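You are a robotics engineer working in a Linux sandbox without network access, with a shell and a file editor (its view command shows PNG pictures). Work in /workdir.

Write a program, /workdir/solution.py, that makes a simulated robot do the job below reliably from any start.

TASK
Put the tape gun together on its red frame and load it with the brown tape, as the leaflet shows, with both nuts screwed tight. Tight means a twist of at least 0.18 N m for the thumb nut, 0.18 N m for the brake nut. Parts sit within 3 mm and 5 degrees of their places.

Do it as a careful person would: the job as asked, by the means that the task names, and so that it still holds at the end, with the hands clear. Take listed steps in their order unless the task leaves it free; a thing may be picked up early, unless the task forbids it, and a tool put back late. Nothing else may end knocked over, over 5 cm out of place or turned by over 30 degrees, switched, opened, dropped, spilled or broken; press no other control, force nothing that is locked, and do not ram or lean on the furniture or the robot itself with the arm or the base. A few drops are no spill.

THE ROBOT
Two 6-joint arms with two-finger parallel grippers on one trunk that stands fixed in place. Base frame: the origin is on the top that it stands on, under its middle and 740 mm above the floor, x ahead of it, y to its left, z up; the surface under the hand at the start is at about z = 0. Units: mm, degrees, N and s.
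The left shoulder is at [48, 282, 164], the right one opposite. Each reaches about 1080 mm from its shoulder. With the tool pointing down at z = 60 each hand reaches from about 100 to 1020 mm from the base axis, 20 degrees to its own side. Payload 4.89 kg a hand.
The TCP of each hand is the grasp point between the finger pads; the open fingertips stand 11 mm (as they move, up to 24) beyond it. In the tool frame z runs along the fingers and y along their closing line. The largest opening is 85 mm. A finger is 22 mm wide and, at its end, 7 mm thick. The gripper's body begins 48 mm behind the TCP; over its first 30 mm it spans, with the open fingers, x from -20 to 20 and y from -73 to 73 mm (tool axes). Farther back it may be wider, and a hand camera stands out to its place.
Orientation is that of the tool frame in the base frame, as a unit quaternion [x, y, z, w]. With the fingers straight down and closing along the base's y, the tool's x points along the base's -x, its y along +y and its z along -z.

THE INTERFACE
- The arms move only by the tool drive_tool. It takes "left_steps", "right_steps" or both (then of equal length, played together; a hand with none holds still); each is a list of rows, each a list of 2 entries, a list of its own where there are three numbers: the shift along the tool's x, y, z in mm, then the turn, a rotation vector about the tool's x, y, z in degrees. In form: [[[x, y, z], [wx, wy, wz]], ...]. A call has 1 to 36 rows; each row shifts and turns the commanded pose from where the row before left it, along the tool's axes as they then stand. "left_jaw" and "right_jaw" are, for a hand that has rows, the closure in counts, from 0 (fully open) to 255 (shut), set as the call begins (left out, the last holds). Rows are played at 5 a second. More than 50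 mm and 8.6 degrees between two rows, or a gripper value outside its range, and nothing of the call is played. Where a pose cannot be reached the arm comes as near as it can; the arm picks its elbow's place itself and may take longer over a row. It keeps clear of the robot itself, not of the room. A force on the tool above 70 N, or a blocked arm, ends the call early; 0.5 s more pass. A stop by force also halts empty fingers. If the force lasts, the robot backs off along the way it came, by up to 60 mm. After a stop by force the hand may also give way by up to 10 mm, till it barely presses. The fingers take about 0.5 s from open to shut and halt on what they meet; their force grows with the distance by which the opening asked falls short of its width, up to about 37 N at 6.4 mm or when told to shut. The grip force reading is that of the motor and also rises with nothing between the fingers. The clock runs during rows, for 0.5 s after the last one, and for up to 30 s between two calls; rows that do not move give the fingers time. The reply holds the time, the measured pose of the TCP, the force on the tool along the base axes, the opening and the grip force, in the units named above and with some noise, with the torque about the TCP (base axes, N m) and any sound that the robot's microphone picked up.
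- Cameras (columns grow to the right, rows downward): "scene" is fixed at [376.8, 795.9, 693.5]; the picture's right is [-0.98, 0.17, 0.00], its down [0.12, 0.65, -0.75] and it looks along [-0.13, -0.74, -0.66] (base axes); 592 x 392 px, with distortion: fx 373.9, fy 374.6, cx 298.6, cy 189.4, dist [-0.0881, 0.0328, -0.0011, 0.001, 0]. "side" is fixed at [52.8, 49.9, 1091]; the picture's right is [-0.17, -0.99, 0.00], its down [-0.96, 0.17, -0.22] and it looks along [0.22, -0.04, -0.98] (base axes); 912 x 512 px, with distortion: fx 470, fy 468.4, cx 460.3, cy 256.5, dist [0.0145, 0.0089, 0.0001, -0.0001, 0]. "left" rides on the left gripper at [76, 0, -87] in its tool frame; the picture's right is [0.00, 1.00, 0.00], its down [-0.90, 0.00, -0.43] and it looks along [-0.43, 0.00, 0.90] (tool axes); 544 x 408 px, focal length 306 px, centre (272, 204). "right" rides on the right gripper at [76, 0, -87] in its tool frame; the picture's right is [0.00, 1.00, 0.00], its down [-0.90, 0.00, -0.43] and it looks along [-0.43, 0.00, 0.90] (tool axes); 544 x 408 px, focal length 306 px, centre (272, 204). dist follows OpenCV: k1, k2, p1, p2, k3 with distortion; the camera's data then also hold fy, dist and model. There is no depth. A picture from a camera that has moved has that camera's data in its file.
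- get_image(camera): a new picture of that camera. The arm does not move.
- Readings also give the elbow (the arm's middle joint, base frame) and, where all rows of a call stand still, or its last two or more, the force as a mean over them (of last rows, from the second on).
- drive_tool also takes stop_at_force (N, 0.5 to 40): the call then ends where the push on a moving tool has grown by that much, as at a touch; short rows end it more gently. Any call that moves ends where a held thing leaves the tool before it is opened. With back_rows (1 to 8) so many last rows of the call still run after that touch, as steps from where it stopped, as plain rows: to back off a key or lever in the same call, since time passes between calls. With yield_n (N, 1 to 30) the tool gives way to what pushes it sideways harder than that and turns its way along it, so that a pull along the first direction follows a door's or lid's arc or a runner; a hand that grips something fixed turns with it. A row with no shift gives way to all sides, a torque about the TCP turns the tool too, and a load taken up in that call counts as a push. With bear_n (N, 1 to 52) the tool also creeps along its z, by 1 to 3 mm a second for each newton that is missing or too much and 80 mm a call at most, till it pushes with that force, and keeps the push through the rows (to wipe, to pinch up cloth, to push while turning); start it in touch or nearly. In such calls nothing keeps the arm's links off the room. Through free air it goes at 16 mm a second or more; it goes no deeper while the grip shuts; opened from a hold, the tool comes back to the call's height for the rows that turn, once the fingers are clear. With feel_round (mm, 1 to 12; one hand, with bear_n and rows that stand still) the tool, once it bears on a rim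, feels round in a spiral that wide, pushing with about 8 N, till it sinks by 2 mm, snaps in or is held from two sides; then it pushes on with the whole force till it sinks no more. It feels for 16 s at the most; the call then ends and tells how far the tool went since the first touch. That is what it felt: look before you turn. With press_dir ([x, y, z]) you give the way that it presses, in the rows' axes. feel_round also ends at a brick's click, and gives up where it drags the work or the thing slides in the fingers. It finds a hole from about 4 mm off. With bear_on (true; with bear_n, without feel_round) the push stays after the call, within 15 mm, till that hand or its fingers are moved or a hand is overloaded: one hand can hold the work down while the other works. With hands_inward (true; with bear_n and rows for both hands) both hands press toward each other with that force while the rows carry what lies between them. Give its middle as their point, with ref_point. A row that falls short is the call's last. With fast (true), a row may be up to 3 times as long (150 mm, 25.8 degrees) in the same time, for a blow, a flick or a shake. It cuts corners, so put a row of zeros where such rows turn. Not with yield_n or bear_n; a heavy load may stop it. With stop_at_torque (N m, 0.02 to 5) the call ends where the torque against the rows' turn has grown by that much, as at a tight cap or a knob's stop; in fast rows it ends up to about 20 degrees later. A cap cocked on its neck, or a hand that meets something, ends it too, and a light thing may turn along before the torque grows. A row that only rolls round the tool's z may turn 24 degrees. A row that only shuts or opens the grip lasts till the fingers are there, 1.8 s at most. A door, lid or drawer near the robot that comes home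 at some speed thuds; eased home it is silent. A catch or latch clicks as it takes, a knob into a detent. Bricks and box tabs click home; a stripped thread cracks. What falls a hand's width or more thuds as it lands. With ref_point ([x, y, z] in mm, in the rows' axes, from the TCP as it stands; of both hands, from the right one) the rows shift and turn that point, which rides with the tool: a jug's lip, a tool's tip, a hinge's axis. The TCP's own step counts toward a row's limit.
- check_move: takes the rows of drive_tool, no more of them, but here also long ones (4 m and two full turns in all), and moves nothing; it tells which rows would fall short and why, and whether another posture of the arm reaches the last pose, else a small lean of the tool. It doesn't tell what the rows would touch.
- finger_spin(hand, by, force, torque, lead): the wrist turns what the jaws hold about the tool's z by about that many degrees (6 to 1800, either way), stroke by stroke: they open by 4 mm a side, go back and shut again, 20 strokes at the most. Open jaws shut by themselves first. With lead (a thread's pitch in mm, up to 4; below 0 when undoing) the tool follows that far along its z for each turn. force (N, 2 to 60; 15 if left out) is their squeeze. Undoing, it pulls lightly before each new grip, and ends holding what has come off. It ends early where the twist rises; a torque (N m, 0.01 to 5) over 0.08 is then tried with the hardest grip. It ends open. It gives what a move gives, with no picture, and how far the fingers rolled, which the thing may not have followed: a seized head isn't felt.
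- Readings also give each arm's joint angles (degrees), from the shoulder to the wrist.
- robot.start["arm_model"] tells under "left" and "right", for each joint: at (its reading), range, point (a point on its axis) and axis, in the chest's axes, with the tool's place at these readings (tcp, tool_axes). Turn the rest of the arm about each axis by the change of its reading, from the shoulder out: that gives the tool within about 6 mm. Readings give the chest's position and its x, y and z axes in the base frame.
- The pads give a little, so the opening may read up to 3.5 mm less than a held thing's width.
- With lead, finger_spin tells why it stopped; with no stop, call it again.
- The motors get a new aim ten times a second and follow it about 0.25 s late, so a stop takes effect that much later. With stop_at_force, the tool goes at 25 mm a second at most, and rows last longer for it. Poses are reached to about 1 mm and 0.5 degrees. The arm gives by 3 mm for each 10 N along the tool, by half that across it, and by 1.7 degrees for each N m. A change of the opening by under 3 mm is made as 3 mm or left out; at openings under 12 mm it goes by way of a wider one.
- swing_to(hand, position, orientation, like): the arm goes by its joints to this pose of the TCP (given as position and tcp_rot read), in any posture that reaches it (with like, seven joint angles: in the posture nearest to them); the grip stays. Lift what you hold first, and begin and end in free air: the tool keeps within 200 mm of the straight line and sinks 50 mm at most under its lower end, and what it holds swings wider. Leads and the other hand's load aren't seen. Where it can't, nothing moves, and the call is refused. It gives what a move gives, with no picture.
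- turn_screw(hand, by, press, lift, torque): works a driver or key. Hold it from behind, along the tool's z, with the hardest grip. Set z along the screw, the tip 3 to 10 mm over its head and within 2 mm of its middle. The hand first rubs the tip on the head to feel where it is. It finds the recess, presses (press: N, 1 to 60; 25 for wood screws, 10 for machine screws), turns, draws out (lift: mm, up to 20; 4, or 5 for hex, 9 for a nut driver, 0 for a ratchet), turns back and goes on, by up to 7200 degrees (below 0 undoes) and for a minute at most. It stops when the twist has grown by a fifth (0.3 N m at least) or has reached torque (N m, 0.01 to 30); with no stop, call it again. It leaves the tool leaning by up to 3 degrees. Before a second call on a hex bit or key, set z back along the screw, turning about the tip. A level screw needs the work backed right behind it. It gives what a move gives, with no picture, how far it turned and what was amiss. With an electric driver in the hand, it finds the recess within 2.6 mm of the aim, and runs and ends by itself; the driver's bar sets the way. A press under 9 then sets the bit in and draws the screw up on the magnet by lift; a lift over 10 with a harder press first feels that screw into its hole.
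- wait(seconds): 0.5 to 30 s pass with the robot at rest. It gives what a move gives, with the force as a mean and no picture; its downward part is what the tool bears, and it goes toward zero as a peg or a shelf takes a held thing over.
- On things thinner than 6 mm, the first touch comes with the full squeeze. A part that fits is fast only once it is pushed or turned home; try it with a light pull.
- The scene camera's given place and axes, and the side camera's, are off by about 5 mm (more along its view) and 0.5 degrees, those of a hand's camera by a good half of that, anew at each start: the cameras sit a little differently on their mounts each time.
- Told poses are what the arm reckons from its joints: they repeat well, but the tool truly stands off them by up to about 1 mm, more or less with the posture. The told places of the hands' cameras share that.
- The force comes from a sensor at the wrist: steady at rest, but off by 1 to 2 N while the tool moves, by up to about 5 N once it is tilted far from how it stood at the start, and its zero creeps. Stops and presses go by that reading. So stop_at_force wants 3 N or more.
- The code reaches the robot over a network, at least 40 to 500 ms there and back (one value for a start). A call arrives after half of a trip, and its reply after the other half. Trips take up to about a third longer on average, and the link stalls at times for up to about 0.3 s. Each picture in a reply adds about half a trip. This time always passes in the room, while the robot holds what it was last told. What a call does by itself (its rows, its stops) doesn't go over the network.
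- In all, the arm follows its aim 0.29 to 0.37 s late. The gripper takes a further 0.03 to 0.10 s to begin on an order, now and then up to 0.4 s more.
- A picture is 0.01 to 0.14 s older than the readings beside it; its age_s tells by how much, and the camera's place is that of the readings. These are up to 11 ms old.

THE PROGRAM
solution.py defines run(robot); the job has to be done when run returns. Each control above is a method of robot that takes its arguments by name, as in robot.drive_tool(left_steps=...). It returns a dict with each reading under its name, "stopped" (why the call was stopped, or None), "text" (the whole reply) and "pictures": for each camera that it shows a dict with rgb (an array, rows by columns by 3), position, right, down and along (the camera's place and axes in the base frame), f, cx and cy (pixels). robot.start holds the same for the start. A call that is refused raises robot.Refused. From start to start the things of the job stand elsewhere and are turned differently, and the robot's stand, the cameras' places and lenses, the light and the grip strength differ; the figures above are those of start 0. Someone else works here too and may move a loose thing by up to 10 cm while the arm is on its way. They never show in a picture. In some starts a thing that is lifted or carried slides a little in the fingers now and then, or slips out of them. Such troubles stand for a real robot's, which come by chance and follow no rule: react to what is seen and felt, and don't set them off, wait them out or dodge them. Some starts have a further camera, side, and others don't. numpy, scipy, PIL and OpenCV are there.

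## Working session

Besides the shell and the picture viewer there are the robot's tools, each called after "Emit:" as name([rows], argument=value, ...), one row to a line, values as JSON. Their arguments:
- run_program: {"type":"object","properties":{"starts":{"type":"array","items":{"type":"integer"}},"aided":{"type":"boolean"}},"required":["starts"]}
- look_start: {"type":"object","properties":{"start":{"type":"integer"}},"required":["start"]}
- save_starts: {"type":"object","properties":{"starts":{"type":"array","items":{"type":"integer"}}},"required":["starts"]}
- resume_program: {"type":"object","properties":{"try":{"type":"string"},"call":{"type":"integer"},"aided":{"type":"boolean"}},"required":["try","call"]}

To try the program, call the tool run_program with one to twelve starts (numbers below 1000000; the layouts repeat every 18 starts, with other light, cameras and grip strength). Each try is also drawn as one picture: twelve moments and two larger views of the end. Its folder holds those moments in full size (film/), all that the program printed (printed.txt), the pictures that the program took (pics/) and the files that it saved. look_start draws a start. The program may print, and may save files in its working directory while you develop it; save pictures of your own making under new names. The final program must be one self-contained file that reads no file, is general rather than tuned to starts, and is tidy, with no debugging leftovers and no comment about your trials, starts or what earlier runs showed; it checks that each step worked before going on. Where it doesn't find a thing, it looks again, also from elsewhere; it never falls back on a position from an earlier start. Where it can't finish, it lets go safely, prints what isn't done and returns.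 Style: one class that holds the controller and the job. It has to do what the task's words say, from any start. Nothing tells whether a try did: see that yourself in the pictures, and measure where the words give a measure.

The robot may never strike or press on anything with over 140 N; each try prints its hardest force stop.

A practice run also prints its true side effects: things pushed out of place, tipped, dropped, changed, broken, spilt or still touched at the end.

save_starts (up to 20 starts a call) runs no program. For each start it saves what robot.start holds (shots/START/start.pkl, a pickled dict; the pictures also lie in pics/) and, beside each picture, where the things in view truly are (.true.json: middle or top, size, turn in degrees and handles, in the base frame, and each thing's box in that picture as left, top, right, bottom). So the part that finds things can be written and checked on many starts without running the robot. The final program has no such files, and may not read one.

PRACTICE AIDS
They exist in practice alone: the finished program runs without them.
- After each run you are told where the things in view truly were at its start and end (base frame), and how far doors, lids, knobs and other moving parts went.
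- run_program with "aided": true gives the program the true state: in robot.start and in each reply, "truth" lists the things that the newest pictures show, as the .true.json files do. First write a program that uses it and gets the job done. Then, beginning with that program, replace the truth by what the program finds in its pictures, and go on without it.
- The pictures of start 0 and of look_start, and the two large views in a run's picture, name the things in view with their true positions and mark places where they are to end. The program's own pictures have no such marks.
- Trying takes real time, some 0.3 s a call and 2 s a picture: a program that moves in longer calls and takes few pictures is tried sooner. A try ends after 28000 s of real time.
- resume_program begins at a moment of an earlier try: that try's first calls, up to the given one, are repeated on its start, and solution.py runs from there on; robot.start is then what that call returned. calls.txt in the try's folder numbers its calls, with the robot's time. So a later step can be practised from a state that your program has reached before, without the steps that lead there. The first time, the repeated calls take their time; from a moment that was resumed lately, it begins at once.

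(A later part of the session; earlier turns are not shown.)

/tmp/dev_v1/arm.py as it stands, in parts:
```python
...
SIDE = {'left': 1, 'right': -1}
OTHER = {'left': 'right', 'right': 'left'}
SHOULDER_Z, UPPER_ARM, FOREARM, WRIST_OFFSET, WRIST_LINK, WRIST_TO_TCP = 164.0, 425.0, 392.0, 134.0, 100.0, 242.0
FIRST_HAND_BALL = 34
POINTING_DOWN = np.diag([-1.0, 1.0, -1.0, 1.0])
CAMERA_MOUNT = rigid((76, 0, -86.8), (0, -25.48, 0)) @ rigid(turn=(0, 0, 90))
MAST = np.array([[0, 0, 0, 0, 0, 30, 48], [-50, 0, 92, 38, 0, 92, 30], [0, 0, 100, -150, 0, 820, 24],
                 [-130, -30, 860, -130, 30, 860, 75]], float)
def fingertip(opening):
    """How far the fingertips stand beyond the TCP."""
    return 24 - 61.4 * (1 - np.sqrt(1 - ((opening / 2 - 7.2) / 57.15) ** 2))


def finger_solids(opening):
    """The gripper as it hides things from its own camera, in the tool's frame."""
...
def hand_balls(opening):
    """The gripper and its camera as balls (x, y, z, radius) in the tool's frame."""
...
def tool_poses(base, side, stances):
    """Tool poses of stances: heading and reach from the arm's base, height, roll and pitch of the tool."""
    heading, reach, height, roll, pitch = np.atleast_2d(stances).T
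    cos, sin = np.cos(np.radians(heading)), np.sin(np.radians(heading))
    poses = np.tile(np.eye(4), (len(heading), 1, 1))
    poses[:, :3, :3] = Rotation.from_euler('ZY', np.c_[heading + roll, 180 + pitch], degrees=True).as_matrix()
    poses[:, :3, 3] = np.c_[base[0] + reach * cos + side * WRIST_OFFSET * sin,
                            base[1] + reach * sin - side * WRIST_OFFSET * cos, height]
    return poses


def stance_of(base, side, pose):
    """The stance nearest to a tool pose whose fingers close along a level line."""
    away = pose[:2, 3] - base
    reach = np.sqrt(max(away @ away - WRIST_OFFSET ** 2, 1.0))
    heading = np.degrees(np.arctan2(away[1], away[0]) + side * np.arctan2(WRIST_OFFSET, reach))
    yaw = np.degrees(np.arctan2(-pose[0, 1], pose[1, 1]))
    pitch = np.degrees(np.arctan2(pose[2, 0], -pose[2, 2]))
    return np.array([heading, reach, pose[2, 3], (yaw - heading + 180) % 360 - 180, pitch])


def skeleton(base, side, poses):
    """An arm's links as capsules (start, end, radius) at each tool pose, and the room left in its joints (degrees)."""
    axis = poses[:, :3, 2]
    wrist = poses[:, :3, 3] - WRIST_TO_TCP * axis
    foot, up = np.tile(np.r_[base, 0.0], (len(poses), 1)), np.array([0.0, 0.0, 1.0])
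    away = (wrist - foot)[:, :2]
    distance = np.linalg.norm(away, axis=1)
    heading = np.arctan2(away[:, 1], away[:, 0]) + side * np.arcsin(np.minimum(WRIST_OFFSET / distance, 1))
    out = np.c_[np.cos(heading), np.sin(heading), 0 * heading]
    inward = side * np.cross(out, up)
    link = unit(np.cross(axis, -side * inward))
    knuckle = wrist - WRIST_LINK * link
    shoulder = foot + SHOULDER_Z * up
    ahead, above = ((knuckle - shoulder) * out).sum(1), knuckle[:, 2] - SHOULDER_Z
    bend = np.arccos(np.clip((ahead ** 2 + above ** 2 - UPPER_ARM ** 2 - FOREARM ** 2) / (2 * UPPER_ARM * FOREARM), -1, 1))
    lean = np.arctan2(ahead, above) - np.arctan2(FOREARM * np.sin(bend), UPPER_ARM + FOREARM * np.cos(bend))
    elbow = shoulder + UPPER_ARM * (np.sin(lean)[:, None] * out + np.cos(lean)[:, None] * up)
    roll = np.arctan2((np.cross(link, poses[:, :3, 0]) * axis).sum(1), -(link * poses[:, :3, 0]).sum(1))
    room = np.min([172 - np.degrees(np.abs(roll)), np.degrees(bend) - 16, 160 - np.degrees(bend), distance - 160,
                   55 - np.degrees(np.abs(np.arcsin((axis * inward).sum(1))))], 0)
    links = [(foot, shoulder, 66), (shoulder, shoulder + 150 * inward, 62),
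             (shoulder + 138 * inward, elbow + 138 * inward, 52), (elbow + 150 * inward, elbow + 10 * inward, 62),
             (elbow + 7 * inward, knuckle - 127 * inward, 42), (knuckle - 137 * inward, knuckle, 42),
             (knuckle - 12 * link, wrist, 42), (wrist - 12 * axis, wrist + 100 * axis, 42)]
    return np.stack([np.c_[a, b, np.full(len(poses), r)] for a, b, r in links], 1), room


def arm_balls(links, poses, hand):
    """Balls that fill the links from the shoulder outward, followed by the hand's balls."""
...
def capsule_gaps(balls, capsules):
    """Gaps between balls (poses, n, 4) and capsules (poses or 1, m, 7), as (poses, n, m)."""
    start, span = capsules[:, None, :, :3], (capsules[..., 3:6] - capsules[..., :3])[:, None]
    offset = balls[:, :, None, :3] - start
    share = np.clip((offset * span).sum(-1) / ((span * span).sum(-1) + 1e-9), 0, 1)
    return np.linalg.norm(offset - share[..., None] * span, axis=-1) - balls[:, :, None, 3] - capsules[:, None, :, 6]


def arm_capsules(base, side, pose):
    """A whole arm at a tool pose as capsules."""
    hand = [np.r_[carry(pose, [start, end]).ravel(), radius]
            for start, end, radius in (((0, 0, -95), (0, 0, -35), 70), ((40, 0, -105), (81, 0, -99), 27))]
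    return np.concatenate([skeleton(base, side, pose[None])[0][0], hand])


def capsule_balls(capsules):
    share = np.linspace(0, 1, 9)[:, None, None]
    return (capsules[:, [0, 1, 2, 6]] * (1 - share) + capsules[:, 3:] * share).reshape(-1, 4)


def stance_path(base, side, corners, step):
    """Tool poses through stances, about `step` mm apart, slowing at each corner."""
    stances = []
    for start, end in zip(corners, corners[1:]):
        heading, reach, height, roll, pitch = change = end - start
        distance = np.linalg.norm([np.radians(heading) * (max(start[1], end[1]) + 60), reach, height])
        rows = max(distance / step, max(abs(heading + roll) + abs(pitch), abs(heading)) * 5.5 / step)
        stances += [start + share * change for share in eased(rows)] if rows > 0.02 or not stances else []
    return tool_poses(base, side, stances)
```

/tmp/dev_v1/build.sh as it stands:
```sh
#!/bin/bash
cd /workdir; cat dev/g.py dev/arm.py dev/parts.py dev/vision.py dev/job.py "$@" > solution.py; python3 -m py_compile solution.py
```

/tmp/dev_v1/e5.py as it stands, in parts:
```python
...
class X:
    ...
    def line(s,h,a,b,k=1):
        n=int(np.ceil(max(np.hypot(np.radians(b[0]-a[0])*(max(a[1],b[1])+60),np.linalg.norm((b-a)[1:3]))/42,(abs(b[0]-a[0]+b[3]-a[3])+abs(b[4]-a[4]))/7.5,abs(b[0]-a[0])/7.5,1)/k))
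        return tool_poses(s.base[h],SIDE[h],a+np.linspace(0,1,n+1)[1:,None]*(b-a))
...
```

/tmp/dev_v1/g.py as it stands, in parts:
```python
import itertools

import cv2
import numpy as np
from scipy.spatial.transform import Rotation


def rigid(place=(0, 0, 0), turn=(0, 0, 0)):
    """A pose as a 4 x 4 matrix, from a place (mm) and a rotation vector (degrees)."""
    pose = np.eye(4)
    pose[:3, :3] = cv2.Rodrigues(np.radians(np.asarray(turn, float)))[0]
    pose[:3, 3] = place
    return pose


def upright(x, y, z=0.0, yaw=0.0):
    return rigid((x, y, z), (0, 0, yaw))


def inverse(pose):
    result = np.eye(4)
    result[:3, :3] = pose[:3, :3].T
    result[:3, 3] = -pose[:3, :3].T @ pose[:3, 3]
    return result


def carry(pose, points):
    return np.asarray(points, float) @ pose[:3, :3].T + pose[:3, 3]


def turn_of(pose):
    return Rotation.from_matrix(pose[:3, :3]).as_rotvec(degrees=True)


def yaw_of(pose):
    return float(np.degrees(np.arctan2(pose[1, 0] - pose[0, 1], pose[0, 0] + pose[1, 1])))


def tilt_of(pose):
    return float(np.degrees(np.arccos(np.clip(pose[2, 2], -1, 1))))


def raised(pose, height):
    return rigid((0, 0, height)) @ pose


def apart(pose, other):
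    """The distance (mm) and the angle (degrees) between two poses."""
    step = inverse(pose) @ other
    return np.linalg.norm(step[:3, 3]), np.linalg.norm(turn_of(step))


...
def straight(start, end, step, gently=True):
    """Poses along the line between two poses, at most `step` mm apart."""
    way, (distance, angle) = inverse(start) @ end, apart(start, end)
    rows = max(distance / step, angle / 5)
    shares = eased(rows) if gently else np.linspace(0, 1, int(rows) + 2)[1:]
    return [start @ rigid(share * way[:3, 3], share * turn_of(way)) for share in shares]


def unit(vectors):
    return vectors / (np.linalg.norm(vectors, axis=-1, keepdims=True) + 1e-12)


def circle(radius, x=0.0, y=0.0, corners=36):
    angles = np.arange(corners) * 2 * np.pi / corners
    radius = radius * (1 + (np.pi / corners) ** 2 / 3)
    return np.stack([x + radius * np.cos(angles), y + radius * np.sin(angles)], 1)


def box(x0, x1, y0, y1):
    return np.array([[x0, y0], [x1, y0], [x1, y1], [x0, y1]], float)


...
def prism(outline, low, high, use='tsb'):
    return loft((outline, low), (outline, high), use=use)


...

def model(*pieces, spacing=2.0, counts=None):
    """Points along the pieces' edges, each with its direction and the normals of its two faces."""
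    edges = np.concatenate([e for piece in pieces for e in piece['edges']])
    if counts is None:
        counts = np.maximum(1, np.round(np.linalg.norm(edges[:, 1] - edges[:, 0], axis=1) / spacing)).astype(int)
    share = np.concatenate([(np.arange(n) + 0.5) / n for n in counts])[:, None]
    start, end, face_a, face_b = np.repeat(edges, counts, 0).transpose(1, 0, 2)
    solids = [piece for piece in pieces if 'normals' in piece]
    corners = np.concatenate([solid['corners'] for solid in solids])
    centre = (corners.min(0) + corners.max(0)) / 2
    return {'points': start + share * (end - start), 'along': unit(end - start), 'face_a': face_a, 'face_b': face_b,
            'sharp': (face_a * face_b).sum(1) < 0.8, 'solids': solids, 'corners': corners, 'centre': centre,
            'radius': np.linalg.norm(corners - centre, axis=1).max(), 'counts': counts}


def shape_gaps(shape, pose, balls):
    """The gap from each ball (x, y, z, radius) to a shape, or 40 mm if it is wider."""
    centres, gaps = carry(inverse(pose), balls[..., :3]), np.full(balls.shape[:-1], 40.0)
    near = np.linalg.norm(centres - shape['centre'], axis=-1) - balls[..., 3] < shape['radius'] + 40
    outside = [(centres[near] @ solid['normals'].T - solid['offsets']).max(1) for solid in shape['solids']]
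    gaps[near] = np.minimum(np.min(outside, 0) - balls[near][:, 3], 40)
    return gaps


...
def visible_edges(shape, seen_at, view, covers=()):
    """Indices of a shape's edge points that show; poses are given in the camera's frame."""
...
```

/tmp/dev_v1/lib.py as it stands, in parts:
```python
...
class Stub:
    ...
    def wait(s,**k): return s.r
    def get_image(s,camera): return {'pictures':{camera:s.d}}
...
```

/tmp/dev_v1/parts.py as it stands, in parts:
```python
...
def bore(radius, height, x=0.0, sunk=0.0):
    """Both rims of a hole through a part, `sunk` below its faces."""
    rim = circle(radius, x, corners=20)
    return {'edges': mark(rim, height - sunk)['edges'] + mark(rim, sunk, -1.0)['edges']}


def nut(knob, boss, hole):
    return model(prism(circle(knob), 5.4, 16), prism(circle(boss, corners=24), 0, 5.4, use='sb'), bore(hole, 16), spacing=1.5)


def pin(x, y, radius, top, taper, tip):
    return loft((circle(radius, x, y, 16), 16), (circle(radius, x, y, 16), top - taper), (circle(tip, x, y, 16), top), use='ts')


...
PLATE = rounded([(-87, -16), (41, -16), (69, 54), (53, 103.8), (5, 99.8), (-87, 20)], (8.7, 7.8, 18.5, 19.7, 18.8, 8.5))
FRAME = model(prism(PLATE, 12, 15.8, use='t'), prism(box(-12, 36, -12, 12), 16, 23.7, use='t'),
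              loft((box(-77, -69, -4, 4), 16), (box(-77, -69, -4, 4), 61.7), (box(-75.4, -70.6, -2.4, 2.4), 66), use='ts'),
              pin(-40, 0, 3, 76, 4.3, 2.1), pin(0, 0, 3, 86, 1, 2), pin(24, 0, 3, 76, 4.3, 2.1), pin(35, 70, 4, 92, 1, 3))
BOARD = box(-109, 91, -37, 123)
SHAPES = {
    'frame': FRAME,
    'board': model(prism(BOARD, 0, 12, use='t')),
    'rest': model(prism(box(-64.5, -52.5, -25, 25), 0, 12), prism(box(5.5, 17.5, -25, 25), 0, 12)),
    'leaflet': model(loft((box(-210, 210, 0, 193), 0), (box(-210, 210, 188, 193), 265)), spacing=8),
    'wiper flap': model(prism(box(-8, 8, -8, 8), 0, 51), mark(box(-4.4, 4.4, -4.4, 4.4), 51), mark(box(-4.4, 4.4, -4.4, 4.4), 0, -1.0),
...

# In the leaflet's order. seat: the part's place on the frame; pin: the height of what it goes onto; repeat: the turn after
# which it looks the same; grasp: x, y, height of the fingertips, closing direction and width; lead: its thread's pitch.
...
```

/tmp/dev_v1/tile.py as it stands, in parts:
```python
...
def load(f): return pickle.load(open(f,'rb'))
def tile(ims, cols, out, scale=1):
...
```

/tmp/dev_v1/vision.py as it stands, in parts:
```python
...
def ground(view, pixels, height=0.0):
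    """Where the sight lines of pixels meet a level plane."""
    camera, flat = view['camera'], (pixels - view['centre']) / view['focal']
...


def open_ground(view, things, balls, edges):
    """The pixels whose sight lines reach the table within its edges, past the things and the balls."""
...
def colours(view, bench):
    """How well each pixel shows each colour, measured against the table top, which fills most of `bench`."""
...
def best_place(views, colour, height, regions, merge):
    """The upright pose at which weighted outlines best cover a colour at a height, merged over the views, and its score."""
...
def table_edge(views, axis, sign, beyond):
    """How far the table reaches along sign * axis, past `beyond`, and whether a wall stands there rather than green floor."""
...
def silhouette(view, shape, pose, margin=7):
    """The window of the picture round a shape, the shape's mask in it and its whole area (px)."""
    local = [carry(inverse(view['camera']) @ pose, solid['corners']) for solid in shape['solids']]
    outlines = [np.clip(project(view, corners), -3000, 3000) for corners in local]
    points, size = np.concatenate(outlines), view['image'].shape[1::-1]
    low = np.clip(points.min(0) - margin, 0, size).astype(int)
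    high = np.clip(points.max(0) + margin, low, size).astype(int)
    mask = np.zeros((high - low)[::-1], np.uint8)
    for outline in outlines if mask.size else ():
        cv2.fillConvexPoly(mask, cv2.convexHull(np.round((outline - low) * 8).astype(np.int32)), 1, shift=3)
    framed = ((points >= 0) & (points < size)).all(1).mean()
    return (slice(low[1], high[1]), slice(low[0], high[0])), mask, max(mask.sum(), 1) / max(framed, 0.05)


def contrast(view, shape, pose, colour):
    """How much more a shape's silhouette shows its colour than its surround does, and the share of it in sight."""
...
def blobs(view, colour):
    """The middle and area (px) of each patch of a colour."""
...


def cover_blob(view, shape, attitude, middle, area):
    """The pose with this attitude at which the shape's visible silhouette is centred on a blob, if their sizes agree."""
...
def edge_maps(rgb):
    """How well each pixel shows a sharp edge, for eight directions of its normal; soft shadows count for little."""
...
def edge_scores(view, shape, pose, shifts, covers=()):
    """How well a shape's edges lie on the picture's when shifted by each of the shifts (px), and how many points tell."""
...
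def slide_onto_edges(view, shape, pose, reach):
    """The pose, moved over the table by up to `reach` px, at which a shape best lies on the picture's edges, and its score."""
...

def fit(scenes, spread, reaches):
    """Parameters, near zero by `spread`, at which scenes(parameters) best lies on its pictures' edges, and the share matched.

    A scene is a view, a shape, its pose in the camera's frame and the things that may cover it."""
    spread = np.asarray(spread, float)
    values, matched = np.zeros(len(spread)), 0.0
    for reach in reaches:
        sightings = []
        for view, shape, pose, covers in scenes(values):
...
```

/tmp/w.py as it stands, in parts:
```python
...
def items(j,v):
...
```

View /workdir/pics/a.png

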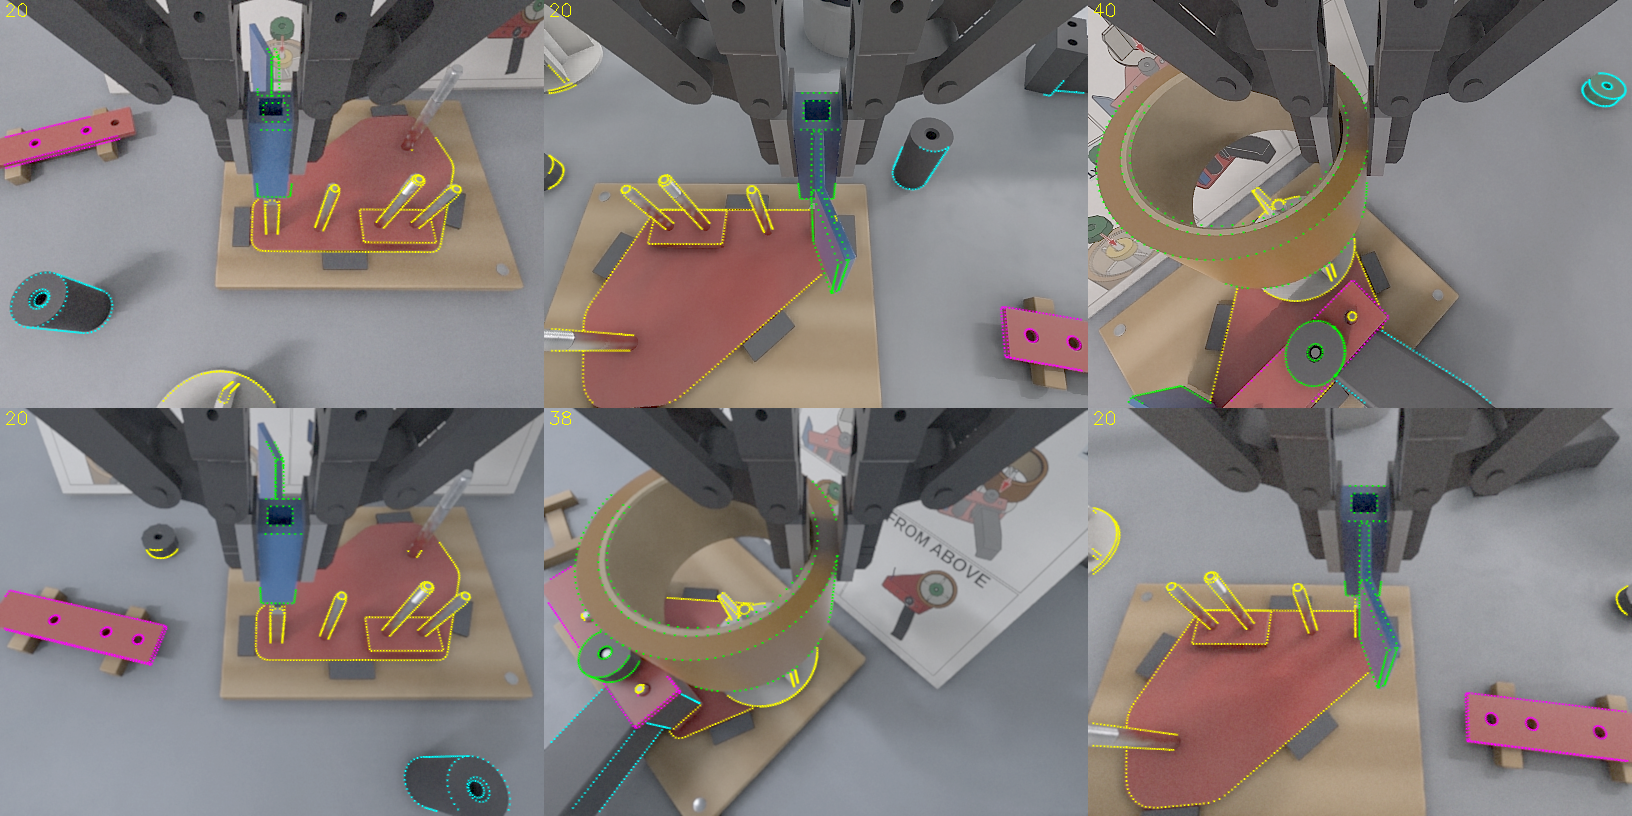

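```bash
cd /workdir; python3 - <<'E'
import re
def sub(f,a,b,n=1):
    s=open(f).read(); assert a in s,(f,a); open(f,'w').write(s.replace(a,b) if n==0 else s.replace(a,b,n))
g='dev/g.py'
sub(g,"import itertools\n","import itertools\nfrom collections import namedtuple\n")
sub(g,"import cv2\nimport numpy as np\n","import cv2\nimport numpy as np\nfrom numpy.linalg import inv as inverse, norm\n")
sub(g,'''def inverse(pose):
    result = np.eye(4)
    result[:3, :3] = pose[:3, :3].T
    result[:3, 3] = -pose[:3, :3].T @ pose[:3, 3]
    return result


''','')
sub(g,"def model(*pieces, spacing=2.0, counts=None):","def model(*pieces, spacing=2.0):")
sub(g,"""    if counts is None:
        counts = np.max""","    counts = np.max")
sub(g,", 'counts': counts}","}")
sub(g,'''def shape_gaps(''','''def shift_of(shape, pose, other):
    """How far a shape's corners lie apart at two poses, at the most."""
    return norm(carry(pose - other, shape['corners']), axis=1).max()


def distinct(shape, poses, count, spacing):
    """The first few of the poses that lie well apart."""
    chosen = []
    for pose in poses:
        if len(chosen) < count and all(shift_of(shape, pose, other) > spacing for other in chosen):
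            chosen.append(pose)
    return chosen


def heights(shape, pose):
    """The heights of a shape's lowest and highest corners."""
    levels = carry(pose, shape['corners'])[:, 2]
    return levels.min(), levels.max()


def shape_gaps(''')
a='dev/arm.py'
sub(a,'''height, roll and pitch of the tool."""
    heading, reach, height, roll, pitch = np''','''height, and roll, pitch and lean of the tool."""
    heading, reach, height, roll, pitch, lean = np''')
sub(a,"Rotation.from_euler('ZY', np.c_[heading + roll, 180 + pitch]","Rotation.from_euler('ZYX', np.c_[heading + roll, 180 + pitch, lean]")
sub(a,'''    """The stance nearest to a tool pose whose fingers close along a level line."""
''','')
sub(a,'''    yaw = np.degrees(np.arctan2(-pose[0, 1], pose[1, 1]))
    pitch = np.degrees(np.arctan2(pose[2, 0], -pose[2, 2]))
    return np.array([heading, reach, pose[2, 3], (yaw - heading + 180) % 360 - 180, pitch])''','''    yaw, pitch, lean = np.degrees([np.arctan2(-pose[1, 0], -pose[0, 0]), np.arcsin(pose[2, 0]), np.arctan2(-pose[2, 1], -pose[2, 2])])
    return np.array([heading, reach, pose[2, 3], (yaw - heading + 180) % 360 - 180, pitch, lean])''')
sub(a,"heading, reach, height, roll, pitch = change","heading, reach, height, roll, pitch, lean = change")
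sub(a,"max(abs(heading + roll) + abs(pitch), abs(heading))","max(abs(heading + roll) + abs(pitch) + abs(lean), abs(heading))")
p='dev/parts.py'
s=open(p).read(); s=s[:s.index("# In the leaflet's order")]
s=s.replace("return model(prism(circle(knob), 5.4, 16), prism(circle(boss, corners=24), 0, 5.4, use='sb'), bore(hole, 16), spacing=1.5)",
 "brass = {**prism(circle(boss, corners=24), 0, 5.4, use='sb'), 'bare': True}\n    return model(prism(circle(knob), 5.4, 16), brass, bore(hole, 16), spacing=1.5)")
s+='''X, Y, Z = np.eye(3)
ROUND = 15

# The pads close along `axis` on a `point` of the part, where it is `width` wide, and reach up to `depth` past that point.
# They may go `undercut` below the part, and the hand may be pitched by up to `pitch` against the part's upright.
Grasp = namedtuple('Grasp', 'point axis width depth undercut pitch', defaults=(0, 90))
# seat: the part's place on the frame; pin: the height of what it goes onto; repeat: the turn after which it looks the same;
# rests: the directions that may point up when it lies about, in order of how often it must be tipped to stand upright;
# press: where along x, and how far apart, the fingertips press it home; two_faced: either face may be up; lead: its thread's pitch.
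Part = namedtuple('Part', 'colour seat pin repeat grasps rests press two_faced lead', defaults=([[Z]], (0, 14), False, 0))

# In the leaflet's order.
PARTS = {
    'wiper flap': Part('blue', (-73, 0, 16), 66, 360, [Grasp((0, 0, 36), X, 16, 14), Grasp((0, 0, 25.5), Z, 51, 7)],
                       [[Z], [Y], [(1, 0.017, 0), (-1, -0.295, 0), -Z]], (0, 0)),
    'pressure roller': Part('black', (-40, 0, 16), 76, ROUND, [Grasp((0, 0, 36), X, 28, 14), Grasp((0, 0, 25.5), Z, 51, 10)],
                            [[Z], [Y]], two_faced=True),
    'pistol grip': Part('black', (0, 0, 24), 86, 360, [Grasp((21, -48, 16.5), (1, 0.222, 0), 39, 10.5), Grasp((21, -48, 16.5), Z, 30, 11)],
                        [[Z], [-Y], [(1, 0.266, 0), (-1, -0.137, 0), (0, 0.119, -1)]], (12, 14)),
    'cheek bar': Part('red', (0, 0, 68), 86, 360, [Grasp((-22, 0, 2), Y, 28, 9, undercut=9), Grasp((-22, 0, 2), Y, 28, 2)], press=(-8, 14)),
    'thumb nut': Part('black', (0, 0, 72), 86, ROUND, [Grasp((0, 0, 10.7), X, 28, 6.7), Grasp((0, 0, 8), Z, 16, 9)],
                      [[Z], [Y], [-Z]], lead=1.0),
    'tape hub': Part('white', (35, 70, 16), 92, 90, [Grasp((0, 0, 40), (1, 1, 0), 27, 14, pitch=0), Grasp((18.7, 18.7, 36), (1, -1, 0), 55.6, 12)],
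                     [[Z], [(1, 1, 0.5)]]),
    'parcel tape': Part('brown', (35, 70, 19), 92, ROUND, [Grasp((43.4, 0, 41), X, 11.5, 10), Grasp((0, 0, 24), Z, 48, 0)],
                        [[Z], [Y]], (0, 80), two_faced=True),
    'brake disc': Part('yellow', (35, 70, 68), 92, ROUND, [Grasp((0, 0, 5), X, 32, 3.5), Grasp((0, 0, 5), Z, 10, 9)],
                       [[Z], [Y]], two_faced=True),
    'brake nut': Part('green', (35, 70, 78), 92, ROUND, [Grasp((0, 0, 10.7), X, 36, 6.7), Grasp((0, 0, 8), Z, 16, 9)],
                      [[Z], [Y], [-Z]], lead=1.25),
}
COLOURS = {'frame': 'red', 'board': 'brown', 'rest': 'brown', **{name: part.colour for name, part in PARTS.items()}}
LEAFLET_FRONT = [(box(-210, 210, 0, 50), 1), (box(-210, 210, -14, -2), -0.5), (box(210, 240, 0, 25), -0.4), (box(-240, -210, 0, 25), -0.4)]


def twins(name):
    """The turns of a part after which it looks the same."""
    faces = [np.eye(4)] + [rigid((0, 0, 2 * SHAPES[name]['centre'][2]), (180, 0, 0))] * PARTS[name].two_faced
    return [upright(0, 0, 0, turn) @ face for face in faces for turn in range(0, 360, PARTS[name].repeat)]


def turn_toward(pose, other):
    """The turn about a pose's own z that brings it nearest to another."""
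    return upright(0, 0, 0, yaw_of(inverse(pose) @ other))


def nearest_twin(name, pose, like):
    """Of the poses in which a part looks the same, the one nearest to `like`."""
    pose = max((pose @ twin for twin in twins(name)), key=lambda twin: (twin * like)[:3, :3].sum())
    return pose @ turn_toward(pose, like) if PARTS[name].repeat == ROUND else pose


def resting(name, up):
    """A part's pose on the table, its middle over the origin, with one of its directions pointing up."""
    up = unit(np.asarray(up, float))
    pose = rigid(turn=unit(np.cross(up, Z) + 1e-6 * X) * np.degrees(np.arccos(up[2])))
    return rigid((*-carry(pose, SHAPES[name]['centre'])[:2], -heights(SHAPES[name], pose)[0])) @ pose


def nearest_rest(name, pose):
    """How often a part at a pose must be tipped to stand upright, and the part's direction that would point up on the table."""
    rests = [(rank, twin[:3, :3] @ unit(np.asarray(up, float))) for rank, ups in enumerate(PARTS[name].rests) for up in ups for twin in twins(name)]
    return max(rests, key=lambda rest: rest[1] @ pose[2, :3])


def grasp_pose(name, grasp, flip, pitch, start, end):
    """The tool's pose in a part's frame, pitched when the part is at `end` and clear of the ground at both poses, if there is one."""
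    across = flip * unit(np.asarray(grasp.axis, float))
    ahead = unit(np.cross(end[2, :3], across))
    axes = np.c_[ahead, across, np.cross(ahead, across)] @ rigid(turn=(0, pitch, 0))[:3, :3]
    offsets, depths = np.arange(-9.0, 10, 1.5), grasp.depth
    for pose in (start, end):
        x_rise, y_rise, z_rise = pose[2, :3] @ axes
        if z_rise > -0.4 or abs(y_rise) > 0.36:
            return None
        room = carry(pose, grasp.point)[2] - heights(SHAPES[name], pose)[0] + grasp.undercut - 0.9
        room -= 11 * abs(x_rise) + (grasp.width / 2 + 7) * abs(y_rise)
        depths = np.minimum(depths, (room - offsets * x_rise) / -z_rise)
    best = np.argmax(depths - 0.4 * np.abs(offsets))
    pose = rigid(grasp.point + axes @ (-offsets[best], 0, depths[best] - fingertip(grasp.width)))
    pose[:3, :3] = axes
    return pose if depths[best] >= min(grasp.depth, 0.8) else None
'''
open(p,'w').write(s)
v='dev/vision.py'
sub(v,'''    """The window of the picture round a shape, the shape's mask in it and its whole area (px)."""
    local = [carry(inverse(view['camera']) @ pose, solid['corners']) for solid in shape['solids']]
''','''    """The window of the picture round a shape, the mask of its coloured parts in it and their whole area (px)."""
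    seen_at = inverse(view['camera']) @ pose
    local = [carry(seen_at, solid['corners']) for solid in shape['solids']]
''')
sub(v,'''    for outline in outlines if mask.size else ():
        cv2.fillConvexPoly(mask, cv2.convexHull(np.round((outline - low) * 8).astype(np.int32)), 1, shift=3)
''','''    for k in np.argsort([-norm(corners.mean(0)) for corners in local]) if mask.size else ():
        hull = cv2.convexHull(np.round((outlines[k] - low) * 8).astype(np.int32))
        cv2.fillConvexPoly(mask, hull, int('bare' not in shape['solids'][k]), shift=3)
''')
sub(v,'''def fit(scenes''','''def slides(view, shape, pose, covers):
    """Poses to which a held shape may have slid between the pads, those that lie best on the picture's edges first."""
    camera, rows, found = view['camera'], np.arange(-44, 45, 2), []
    centre = carry(inverse(camera) @ pose, shape['centre'])
    for depth, pitch in itertools.product(range(-9, 16, 3), range(-35, 36, 5)):
        guess = rigid(centre + depth * unit(centre), (pitch, 0, 0)) @ rigid(-centre) @ inverse(camera) @ pose
        scores = edge_scores(view, shape, camera @ guess, np.c_[0 * rows, rows], covers)[0] - 0.002 * (abs(pitch) + abs(depth))
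        swing = np.arctan(centre[1] / centre[2]) - np.arctan(centre[1] / centre[2] + rows[scores.argmax()] / view['focal'])
        found.append((scores.max(), camera @ rigid(turn=(np.degrees(swing), 0, 0)) @ guess))
    return [pose for _, pose in sorted(found, key=lambda item: -item[0])]


def fit(scenes''')
for f in (g,a,p,v):
    s=open(f).read(); open(f,'w').write(s.replace('np.linalg.norm(','norm('))
E
cat > dev/job.py <<'E'


# ---------------------------------------------------------------- the job

HOME = np.array([0.0, 330.0, 450.0, 0.0, 0.0, 0.0])
PARKS = [np.array([heading, reach, height, 0.0, 0.0, 0.0]) for reach, height in ((330, 450), (200, 680), (380, 620))
         for heading in range(-90, 91, 15)]
# Stances from which the left hand's camera takes in the table; the right hand's are their mirror images.
OUTLOOKS = np.array([[(-3, 337, 450, 3, 0, 0), (-2, 376, 450, 2, 25, 0), (-31, 477, 450, 31, 15, 0), (-50, 330, 450, 50, 25, 0)],
                     [(-10, 350, 400, -50, 20, 0), (-20, 400, 400, 90, 10, 0), (-50, 450, 420, -20, 25, 0), (-10, 380, 400, -110, 10, 0)]], float)
CARRY_HEIGHT, LOAD_MARGIN, RELEASE, FOUND, TWIST, ATTEMPTS = 66.0, 16.0, 9.0, 0.85, 0.25, 16
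# How far a fit may move a thing, along and about x, y and z.
ON_TABLE, ANYHOW, ON_PIN = (8, 8, 0.06, 0.01, 0.01, 12), (6, 6, 5, 8, 8, 10), (1, 1, 3, 1.5, 1.5, 4)
AS_GRASPED, SLID = (0.4, 0.4, 0.2, 0.3, 0.15, 0.5), (2, 0.4, 2, 0.4, 1.5, 0.5)

Load = namedtuple('Load', 'name pose width')
Plan = namedtuple('Plan', 'cost hand grasp width opening place')


class TapeGunJob:
    """Finds the parts with the hand cameras and stacks them on the frame, one hand at a time."""

    def __init__(self, robot):
        self.robot, self.reply = robot, robot.start
        self.base = {hand: np.array(robot.start['arm_model'][hand]['point'][0][:2], float) for hand in SIDE}
        self.aim = {hand: self.tool(hand) for hand in SIDE}
        self.mount = dict.fromkeys(SIDE, CAMERA_MOUNT)
        self.places = {}        # poses of the things that stand somewhere known
        self.lost = {}          # for parts that went missing, where they last were
        self.edges = []         # the table's edges: axis, sign, distance and whether a wall stands there
        self.load = {}          # for a hand that holds a part: its name, its pose in the tool's frame and its width
        self.barred = []        # hands and tool poses that proved of no use
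        self.done = []
        self.random = np.random.default_rng(0)

    # ------------------------------------------------------------ driving

    def tool(self, hand):
        pose = rigid(self.reply[hand + '_position'])
        pose[:3, :3] = Rotation.from_quat(self.reply[hand + '_tcp_rot']).as_matrix()
        return pose

    def opening(self, hand):
        return self.reply[hand + '_grip_width']

    def rows(self, hand, poses):
        steps = [inverse(before) @ after for before, after in zip([self.aim[hand], *poses], poses)]
        return {hand + '_steps': [[step[:3, 3].tolist(), turn_of(step).tolist()] for step in steps]}

    def reachable(self, hand, poses):
        chosen = np.unique(np.linspace(0, len(poses) - 1, 36).round().astype(int))
        return 'every row is in reach' in self.robot.check_move(**self.rows(hand, [poses[k] for k in chosen]))['text']

    def drive(self, hand, poses, **options):
        """Drives through poses and tells whether the hand came to the last one."""
        poses = [*poses, poses[-1]]
        for chunk in np.array_split(poses, -(-len(poses) // 36)):
            self.reply = self.robot.drive_tool(**self.rows(hand, list(chunk)), **options)
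            miss, (distance, angle) = inverse(chunk[-1]) @ self.tool(hand), apart(chunk[-1], self.tool(hand))
            share = 1.0 if self.reply['stopped'] or distance > 1.2 or angle > 0.7 else 0.3
            self.aim[hand] = chunk[-1] @ rigid(share * miss[:3, 3], share * turn_of(miss))
            if hand in self.load and self.opening(hand) < self.load[hand].width / 2:
                self.lost[self.load.pop(hand).name] = self.tool(hand)[:3, 3]
                raise RuntimeError('a part slipped out of the fingers')
            if self.reply['stopped'] or distance > 6:
                return False
        return True

    def move(self, hand, pose, step=20):
        """Goes straight through free air to a pose."""
        for _ in range(2):
            if not self.drive(hand, straight(self.aim[hand], pose, step)):
                raise RuntimeError('the hand was held up')
            if apart(self.tool(hand), pose)[0] < 1.2:
                break

    def lower(self, hand, pose, force=8):
        """Goes slowly toward a pose until the hand feels a touch, and tells how far above the pose it ended."""
        for _ in range(2):
            arrived = self.drive(hand, straight(self.aim[hand], pose, 3, gently=False), stop_at_force=force)
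            short = self.tool(hand)[2, 3] - pose[2, 3]
            if not arrived or short < 2:
                break
        return short

    def jaws(self, hand, opening):
        counts = np.interp(opening, (0, 10.5, 21.3, 31.3, 42.4, 64.5, 85.3), (255, 224, 192, 160, 128, 64, 0))
        self.drive(hand, [self.aim[hand]] * 5, **{hand + '_jaw': int(round(counts))})

    # ------------------------------------------------------------ keeping clear

    def bulk(self, hand, poses, opening, loaded=False):
        """The arm's links, the room in its joints and balls that fill the arm and, if so asked, its load."""
        links, room = skeleton(self.base[hand], SIDE[hand], poses)
        balls = hand_balls(opening)
        if loaded and hand in self.load:
            points = carry(self.load[hand].pose, SHAPES[self.load[hand].name]['points'][::5])
            balls = np.concatenate([balls, np.c_[points, np.full(len(points), LOAD_MARGIN)]])
        return links, room, arm_balls(links, poses, balls)

    def room(self, hand, links, room, balls):
        """What the arm has to spare, at each pose, toward itself, the robot's fixed parts, the walls and the leaflet."""
        foot = np.r_[self.base[OTHER[hand]], 0, self.base[OTHER[hand]], SHOULDER_Z, 66]
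        spare = [3 * room, capsule_gaps(balls[:, 27:], links[:, :3]).min((1, 2)) - 30,
                 capsule_gaps(balls, MAST[None]).min((1, 2)) - 10, capsule_gaps(balls, foot[None, None]).min((1, 2)) - 22,
                 (balls[:, :FIRST_HAND_BALL, 2] - balls[:, :FIRST_HAND_BALL, 3]).min(1) - 20]
        spare += [(distance - sign * balls[..., axis] - balls[..., 3]).min(1) - 22 for axis, sign, distance, wall in self.edges if wall]
        if 'leaflet' in self.places:
            spare.append(2 * (shape_gaps(SHAPES['leaflet'], self.places['leaflet'], balls).min(1) - 14))
        return np.min(spare, 0)

    def gaps(self, balls, ignore=()):
        """The gap from each set of balls to the things on the table."""
        return np.min([np.full(len(balls), 40.0)] + [shape_gaps(SHAPES[name], pose, balls).min(1)
                                                     for name, pose in self.places.items() if name not in ignore], 0)

    def gap_between_arms(self, hand, balls, other_pose):
        other = OTHER[hand]
        return capsule_gaps(balls, arm_capsules(self.base[other], SIDE[other], other_pose)[None]).min((1, 2))

    def above(self, hand, pose):
        """A tool pose, raised until the hand and its load are above whatever stands near them."""
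        balls = self.bulk(hand, pose[None], self.opening(hand), loaded=True)[2][0, FIRST_HAND_BALL:]
        tops = [heights(SHAPES[name], place)[1] + 14 for name, place in self.places.items()
                if name != 'leaflet' and shape_gaps(SHAPES[name], place, balls).min() < 20]
        return raised(pose, max(max([CARRY_HEIGHT, *tops]) - (balls[:, 2] - balls[:, 3]).min(), 0))

    def rise(self, hand):
        pose = self.above(hand, self.aim[hand])
        if pose[2, 3] > self.aim[hand][2, 3] + 2:
            self.move(hand, pose, 14)

    def ways(self, start, goal):
        """Corner stances of ways between two stances, the plainest first."""
        def at(stance, height):
            return np.r_[stance[:2], height, stance[3:]]

        top = max(start[2], goal[2])
        yield [start, goal]
        for height in (top, top + 25, top + 60, top + 130, max(top, 450)):
            yield [start, at(start, height), at(goal, height), goal]
        for spread in np.linspace(0.2, 2, 160):
            via = (start + goal) / 2 + spread * self.random.normal(0, (20, 90, 0, 30, 8, 0))
            via[2] = top + spread * self.random.uniform(-50, 150)
            yield [start, at(start, max(start[2], via[2]) if self.random.random() < 0.5 else start[2]), via,
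                   at(goal, max(goal[2], via[2]) if self.random.random() < 0.5 else goal[2]), goal]

    def travel(self, hand, pose):
        """Takes a hand to a pose by a way that keeps clear of everything known."""
        base, side, refusals = self.base[hand], SIDE[hand], 0
        for corners in self.ways(stance_of(base, side, self.aim[hand]), stance_of(base, side, pose)):
            poses = stance_path(base, side, corners, 28 if hand in self.load else 40)
            links, room, balls = self.bulk(hand, poses, self.opening(hand), loaded=True)
            spare = np.min([self.room(hand, links, room, balls), 3 * (self.gaps(balls[:, FIRST_WRIST_BALL:]) - 12),
                            self.gap_between_arms(hand, balls, self.tool(OTHER[hand])) - 24,
                            3 * ((balls[..., 2] - balls[..., 3]).min(1) - CARRY_HEIGHT + 6)], 0)
            gone = np.r_[0, norm(np.diff(poses[:, :3, 3], axis=0), axis=1).cumsum()]
            wanted = np.minimum(0, np.minimum(spare[0] + gone / 3, spare[-1] + (gone[-1] - gone) / 3) - 3)
            if (spare < wanted).any():
                continue
            if self.reachable(hand, poses):
                if not self.drive(hand, list(poses)):
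                    raise RuntimeError('the arm was held up on its way')
                if apart(self.tool(hand), pose)[0] > 1.2:
                    self.move(hand, pose)
                return
            refusals += 1
            if refusals > 8:
                break
        self.barred.append((hand, pose))
        raise RuntimeError('there is no clear way')

    def parks(self, hand, poses):
        """Poses at which the other hand leaves this one room at the poses, the best first."""
        other, present = OTHER[hand], self.tool(OTHER[hand])
        spots = tool_poses(self.base[other], SIDE[other], PARKS)
        spots = [*spots[self.room(other, *self.bulk(other, spots, 85)) > 5], *[present] * int(present[2, 3] > 400)]
        balls = self.bulk(hand, np.array(poses), 60)[2]
        gaps = [self.gap_between_arms(hand, balls, spot).min() for spot in spots]
        worth = [min(gap, 70) - apart(present, spot)[0] / 40 for gap, spot in zip(gaps, spots)]
        return [spots[k] for k in np.argsort(worth)[::-1] if gaps[k] > 26]

    def make_room(self, hand, poses):
        other = OTHER[hand]
        for spot in self.parks(hand, poses)[:4]:
            with suppress(RuntimeError):
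                return self.travel(other, spot) if apart(self.tool(other), spot)[0] > 5 else None
        raise RuntimeError('the other arm cannot make room')

    # ------------------------------------------------------------ seeing

    def look(self, hand):
        self.reply = self.robot.wait(seconds=0.5)
        picture = self.robot.get_image(camera=hand)['pictures'][hand]
        tool = self.tool(hand)
        told = Rotation.from_matrix(np.array([picture['right'], picture['down'], picture['along']]).T)
        tool[:3, :3] = told.as_matrix() @ CAMERA_MOUNT[:3, :3].T
        view = {'rgb': picture['rgb'], 'image': cv2.GaussianBlur(picture['rgb'].astype(np.float32), (0, 0), 0.6) / 50,
                'focal': picture['f'], 'centre': np.array([picture['cx'], picture['cy']]) - 0.5,
                'edges': edge_maps(picture['rgb']), 'hand': hand, 'tool': tool, 'fingers': finger_solids(self.opening(hand))}
        own, other = (arm_capsules(self.base[side], SIDE[side], self.tool(side)) for side in (hand, OTHER[hand]))
        feet = [(*base, 0, 78) for base in self.base.values()]
        view['robot'] = np.r_[capsule_balls(np.r_[own[:6], other, MAST]), feet] + (0, 0, 0, 6)
        return self.read(view)

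    def read(self, view):
        """Adds to a view its camera's pose, the pixels that show the table's top or things on it, and their colours."""
        view['camera'] = view['tool'] @ self.mount[view['hand']]
        things = [(view['fingers'], view['tool'])]
        things += [(SHAPES['leaflet']['solids'], self.places['leaflet'])] if 'leaflet' in self.places else []
        view['free'] = open_ground(view, things, view['robot'], self.edges)
        view['colours'] = colours(view, view['free'])
        return view

    def covers(self, view, name):
        """The things that may hide a thing in a view, as solids and poses in the camera's frame."""
        seen = inverse(view['camera'])
        things = {other: pose for other, pose in self.places.items() if other not in (name, 'board', 'rest', 'leaflet')}
        things.update((load.name, view['tool'] @ load.pose) for load in self.load.values() if load.name != name)
        return [(view['fingers'], seen @ view['tool'])] + [(SHAPES[other]['solids'], seen @ pose) for other, pose in things.items()]

    def unmasked(self, view, name):
        """A view less the pixels that other known things of a part's colour take up."""
        free = view['free'].copy()
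        for other, pose in self.places.items():
            if other != name and COLOURS.get(other) == COLOURS[name]:
                window, mask, _ = silhouette(view, SHAPES[other], pose)
                free[window] &= cv2.dilate(mask, np.ones((5, 5))) == 0 if mask.size else True
        return {**view, 'free': free}

    def refine(self, name, views, pose, spread, reaches=(6, 4, 3, 2, 1.5), axes=np.eye(4)):
        """A thing's pose fitted to its edges in the views, and the share of them that matches."""
        pivot = axes.copy()
        pivot[:3, 3] = carry(pose, SHAPES[name]['centre'])
        sights = [(view, inverse(view['camera']), self.covers(view, name)) for view in views]

        def moved(values):
            return pivot @ rigid(values[:3], values[3:]) @ inverse(pivot) @ pose

        def scenes(values):
            return [(view, SHAPES[name], seen @ moved(values), covers) for view, seen, covers in sights]

        values, matched = fit(scenes, spread, reaches)
        return moved(values), matched

    def score(self, name, views, pose):
        """How well the views show a part at a pose, by its colour and by its edges: about 1.7 at best."""
        shape, total, weight = SHAPES[name], 0.0, 0.1
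        for view in views:
            colour, share = contrast(view, shape, pose, COLOURS[name])
            if share:
                total += share * (colour + edge_scores(view, shape, pose, np.zeros((1, 2)))[0][0])
                weight += share
        return float(total / weight)

    def best_fit(self, name, views, guesses, spread):
        poses = [self.refine(name, views, pose, spread)[0] for pose in guesses]
        return max(((pose, self.score(name, views, pose)) for pose in poses), key=lambda item: item[1], default=(None, 0.0))

    def footing(self, name, pose):
        """How far a part at a pose is above whatever is under it or, if negative, sunk into it."""
        points = carry(pose, SHAPES[name]['points'][::2])
        gap = min(self.gaps(np.c_[points, np.zeros(len(points))][None], (name,))[0], points[:, 2].min())
        return min(gap, 0) if name == 'cheek bar' and abs(gap - 12) < 1 else gap

    def guesses(self, name, view, ups):
        """Rough poses at which a part, with one of the directions pointing up, would explain a patch of its colour."""
        shape, part = SHAPES[name], PARTS[name]
        for (middle, area), up, height in itertools.product(blobs(view, part.colour), ups, (0, 12, 16, 68)):
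            rest = raised(resting(name, up), height)
            point = ground(view, middle, carry(rest, shape['centre'])[2])
            held_up = height == 0 or (name, height) == ('cheek bar', 12) or self.gaps(np.array([[[*point[:2], height, 0]]]), (name,))[0] < 8
            on_table = all(sign * point[axis] < distance for axis, sign, distance, _ in self.edges)
            if held_up and on_table and self.gaps(np.r_[point, 0][None, None], (name,))[0] > 1:
                turns = range(0, part.repeat if abs(up[2]) == 1 else 360, 15)
                poses = [cover_blob(view, shape, upright(0, 0, 0, turn) @ rest, middle, area) for turn in turns]
                slid = [slide_onto_edges(view, shape, pose, 16) for pose in poses if pose is not None]
                yield from (pose for pose, _ in sorted(slid, key=lambda item: -item[1])[:4])

    def find(self, name, views, ranks=3, spreads=(ON_TABLE,), known=()):
        """The likeliest pose of a loose part in the views and its score; plain poses and known ones are favoured."""
        shape, views = SHAPES[name], [self.unmasked(view, name) for view in views]
        ups = [up for ups in PARTS[name].rests[:ranks] for up in ups]
        guesses = sorted((pose for view in views for pose in self.guesses(name, view, ups)), key=lambda pose: -self.score(name, views, pose))
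        found = []
        for k, guess in enumerate([*known, *distinct(shape, guesses, 3 + 2 * len(ups), 6)]):
            for spread in spreads:
                pose, matched = self.refine(name, views, guess, spread)
                score = self.score(name, views, pose) - min(0.06 * max(abs(self.footing(name, pose)) - 2, 0), 0.3)
                favour = 0.1 * (k < len(known)) + 0.08 * (spread == ON_TABLE) + 0.04 * (tilt_of(pose) < 1)
                found.append((score + 0.5 * matched + favour, pose, score))
        return max(found, key=lambda item: item[0], default=(0, None, 0))[1:]

    def viewpoints(self, hand, point, distance):
        """Clear tool poses from which a hand's camera shows a point, in the order of their roll."""
        behind = rigid((distance * 0.225 - 76, 0, 87 - distance * 0.975))
        poses = np.array([upright(*point, yaw) @ POINTING_DOWN @ rigid(turn=(0, pitch, 0)) @ behind
                          for yaw in range(-180, 180, 20) for pitch in (0, 22, -15)])
        links, room, balls = self.bulk(hand, poses, 85)
        poses = poses[(self.room(hand, links, room, balls) > 15) & (self.gaps(balls[:, FIRST_WRIST_BALL:]) > 20)]
        return sorted(poses, key=lambda pose: stance_of(self.base[hand], SIDE[hand], pose)[3])

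    def views_from(self, hand, poses):
        """Views from those of the poses that a hand can get to."""
        views = []
        for pose in poses:
            with suppress(RuntimeError):
                self.make_room(hand, [pose])
                self.travel(hand, pose)
                if self.opening(hand) < 80:
                    self.jaws(hand, 85)
                views.append(self.look(hand))
        return views

    def views_of(self, point, distance, shares):
        """Views of a point from the sides that lie at these shares of the way round it."""
        hand, poses = max(((hand, self.viewpoints(hand, point, distance)) for hand in SIDE), key=lambda item: len(item[1]))
        return self.views_from(hand, [poses[int(share * len(poses))] for share in shares if poses])

    def outlooks(self, stances):
        """Views of the table with both hands."""
        views = []
        for hand, side in SIDE.items():
            poses = tool_poses(self.base[hand], side, stances * (side, 1, 1, side, 1, side))
            views += self.views_from(hand, poses[self.room(hand, *self.bulk(hand, poses, 85)) > 0])
        return views

    # ------------------------------------------------------------ knowing where things are

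    def survey(self):
        for hand in SIDE:
            self.travel(hand, tool_poses(self.base[hand], SIDE[hand], HOME)[0])
        views = []
        for stances in OUTLOOKS:
            views += self.outlooks(stances)
            frame, score = best_place(views, 'red', 16, [(PLATE, 1), (BOARD, -1)], np.ma.mean)
            if score > 0.35:
                break
        else:
            raise RuntimeError('the red frame is nowhere to be seen')
        leaflet, score = best_place(views, 'any', 0, LEAFLET_FRONT, np.ma.min)
        if score > 0.55:
            self.places['leaflet'] = leaflet
        views = [self.read(view) for view in views]
        self.edges = [(axis, sign, *table_edge(views, axis, sign, sign * frame[axis, 3] + 150))
                      for axis, sign in ((0, 1), (1, 1), (1, -1))] + [(0, -1, 50, False)]
        self.places['frame'] = self.places['board'] = self.refine('frame', views, frame, ON_TABLE, (8, 6, 4, 3, 2))[0]
        for hand in reversed(SIDE):
            self.calibrate(hand, [view for view in views if view['hand'] == hand])
        views = [self.read(view) for view in views]
        for name in sorted(PARTS, key=lambda name: -SHAPES[name]['radius']):
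            pose, score = self.find(name, views, ranks=1)
            if score > FOUND:
                self.note(name, pose)
            else:
                self.lost[name] = None

    def calibrate(self, hand, far_views):
        """Finds how a hand's camera sits on its mount, from views of the bare frame from several sides."""
        frame = self.places['frame']
        poses = self.viewpoints(hand, carry(frame, (-10, 30, 45)), 240)
        views = far_views + self.views_from(hand, [poses[round(share * (len(poses) - 1))] for share in np.linspace(0, 1, 5) if poses])

        def scenes(values):
            mount, place = CAMERA_MOUNT @ rigid(values[:3], values[3:6]), frame @ upright(*values[6:10])
            return [(view, FRAME, inverse(rigid(sway) @ view['tool'] @ mount) @ place, [(view['fingers'], inverse(mount))])
                    for view, sway in zip(views, values[10:].reshape(-1, 3))]

        spread = [3, 3, 4, 0.4, 0.4, 0.4, 5, 5, 0.1, 2] + [0.3] * 3 * len(views)
        values, matched = fit(scenes, spread, (10, 8, 6, 4, 3, 2, 1.5, 1.5))
        if matched < 0.4:
            raise RuntimeError(f'the {hand} camera does not show the frame well enough')
        self.mount[hand] = CAMERA_MOUNT @ rigid(values[:3], values[3:6])
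        self.places['frame'] = self.places['board'] = frame @ upright(*values[6:10])

    def seat(self, name):
        return self.places['frame'] @ rigid(PARTS[name].seat)

    def is_on_pin(self, name):
        local, part = inverse(self.seat(name)) @ self.places[name], PARTS[name]
        return norm(local[:2, 3]) < 4 and tilt_of(local) < 12 and -6 < local[2, 3] < part.pin - part.seat[2]

    def loose(self):
        return [name for name in PARTS if name in self.places and name not in self.done and not self.is_on_pin(name)]

    def note(self, name, pose):
        self.places[name] = pose
        self.lost.pop(name, None)
        if name == 'cheek bar' and 'rest' not in self.places and abs(pose[2, 3] - 12) < 1:
            self.places['rest'] = raised(pose, -12)

    def lose(self, name):
        self.lost[name] = carry(self.places.pop(name), SHAPES[name]['centre'])

    def follow_frame(self, view):
        """Brings the frame and what is on it up to date, as the hand that took the view has them."""
        frame, matched = self.refine('frame', [view], self.places['frame'], (0.5, 0.5, 0.005, 0.001, 0.001, 0.3), (4, 3, 2, 1.5))
        if matched > 0.3:
            shift = frame @ inverse(self.places['frame'])
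            self.places.update({name: shift @ self.places[name] for name in ('frame', *self.done)})

    def sight(self, name, view):
        """Finds a loose part in a close view, where it was or wherever it is now, and tells whether it shows."""
        known, centre = self.places[name], carry(self.places[name], SHAPES[name]['centre'])
        pose, score = self.find(name, [view], known=[known, upright(*centre, 180) @ rigid(-centre) @ known])
        if score > FOUND:
            self.note(name, nearest_twin(name, pose, known))
        else:
            self.lose(name)
        return score > FOUND

    def review(self, view, but=None):
        """Checks on the loose parts that a view ought to show well."""
        for name in self.loose():
            shape, pose, clean = SHAPES[name], self.places[name], self.unmasked(view, name)
            seen_at = inverse(view['camera']) @ pose
            shown, whole = (len(visible_edges(shape, seen_at, view, covers)) for covers in (self.covers(view, name), ()))
            if name != but and norm(seen_at[:3, 3]) < 420 and shown > 0.7 * whole and contrast(clean, shape, pose, COLOURS[name])[1] > 0.6:
                if self.score(name, [clean], pose) < FOUND:
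                    self.sight(name, view)

    def find_on_pin(self, name, views):
        """The likeliest pose of a part on its pin in the views, and its score."""
        part = PARTS[name]
        guesses = [raised(self.seat(name), height) @ upright(0, 0, 0, turn) for height in range(0, part.pin - part.seat[2] - 3, 4)
                   for turn in (range(0, 90, 10) if part.repeat == 90 else (0,))]
        return self.best_fit(name, views, sorted(guesses, key=lambda pose: -self.score(name, views, pose))[:3], ON_PIN)

    def study(self, name, pose):
        """Looks closely, from three sides, at where a lost part seems to be, and notes how it lies."""
        self.places[name] = pose
        views = self.views_of(carry(pose, SHAPES[name]['centre']), 230, (0.25, 0.5, 0.75))
        del self.places[name]
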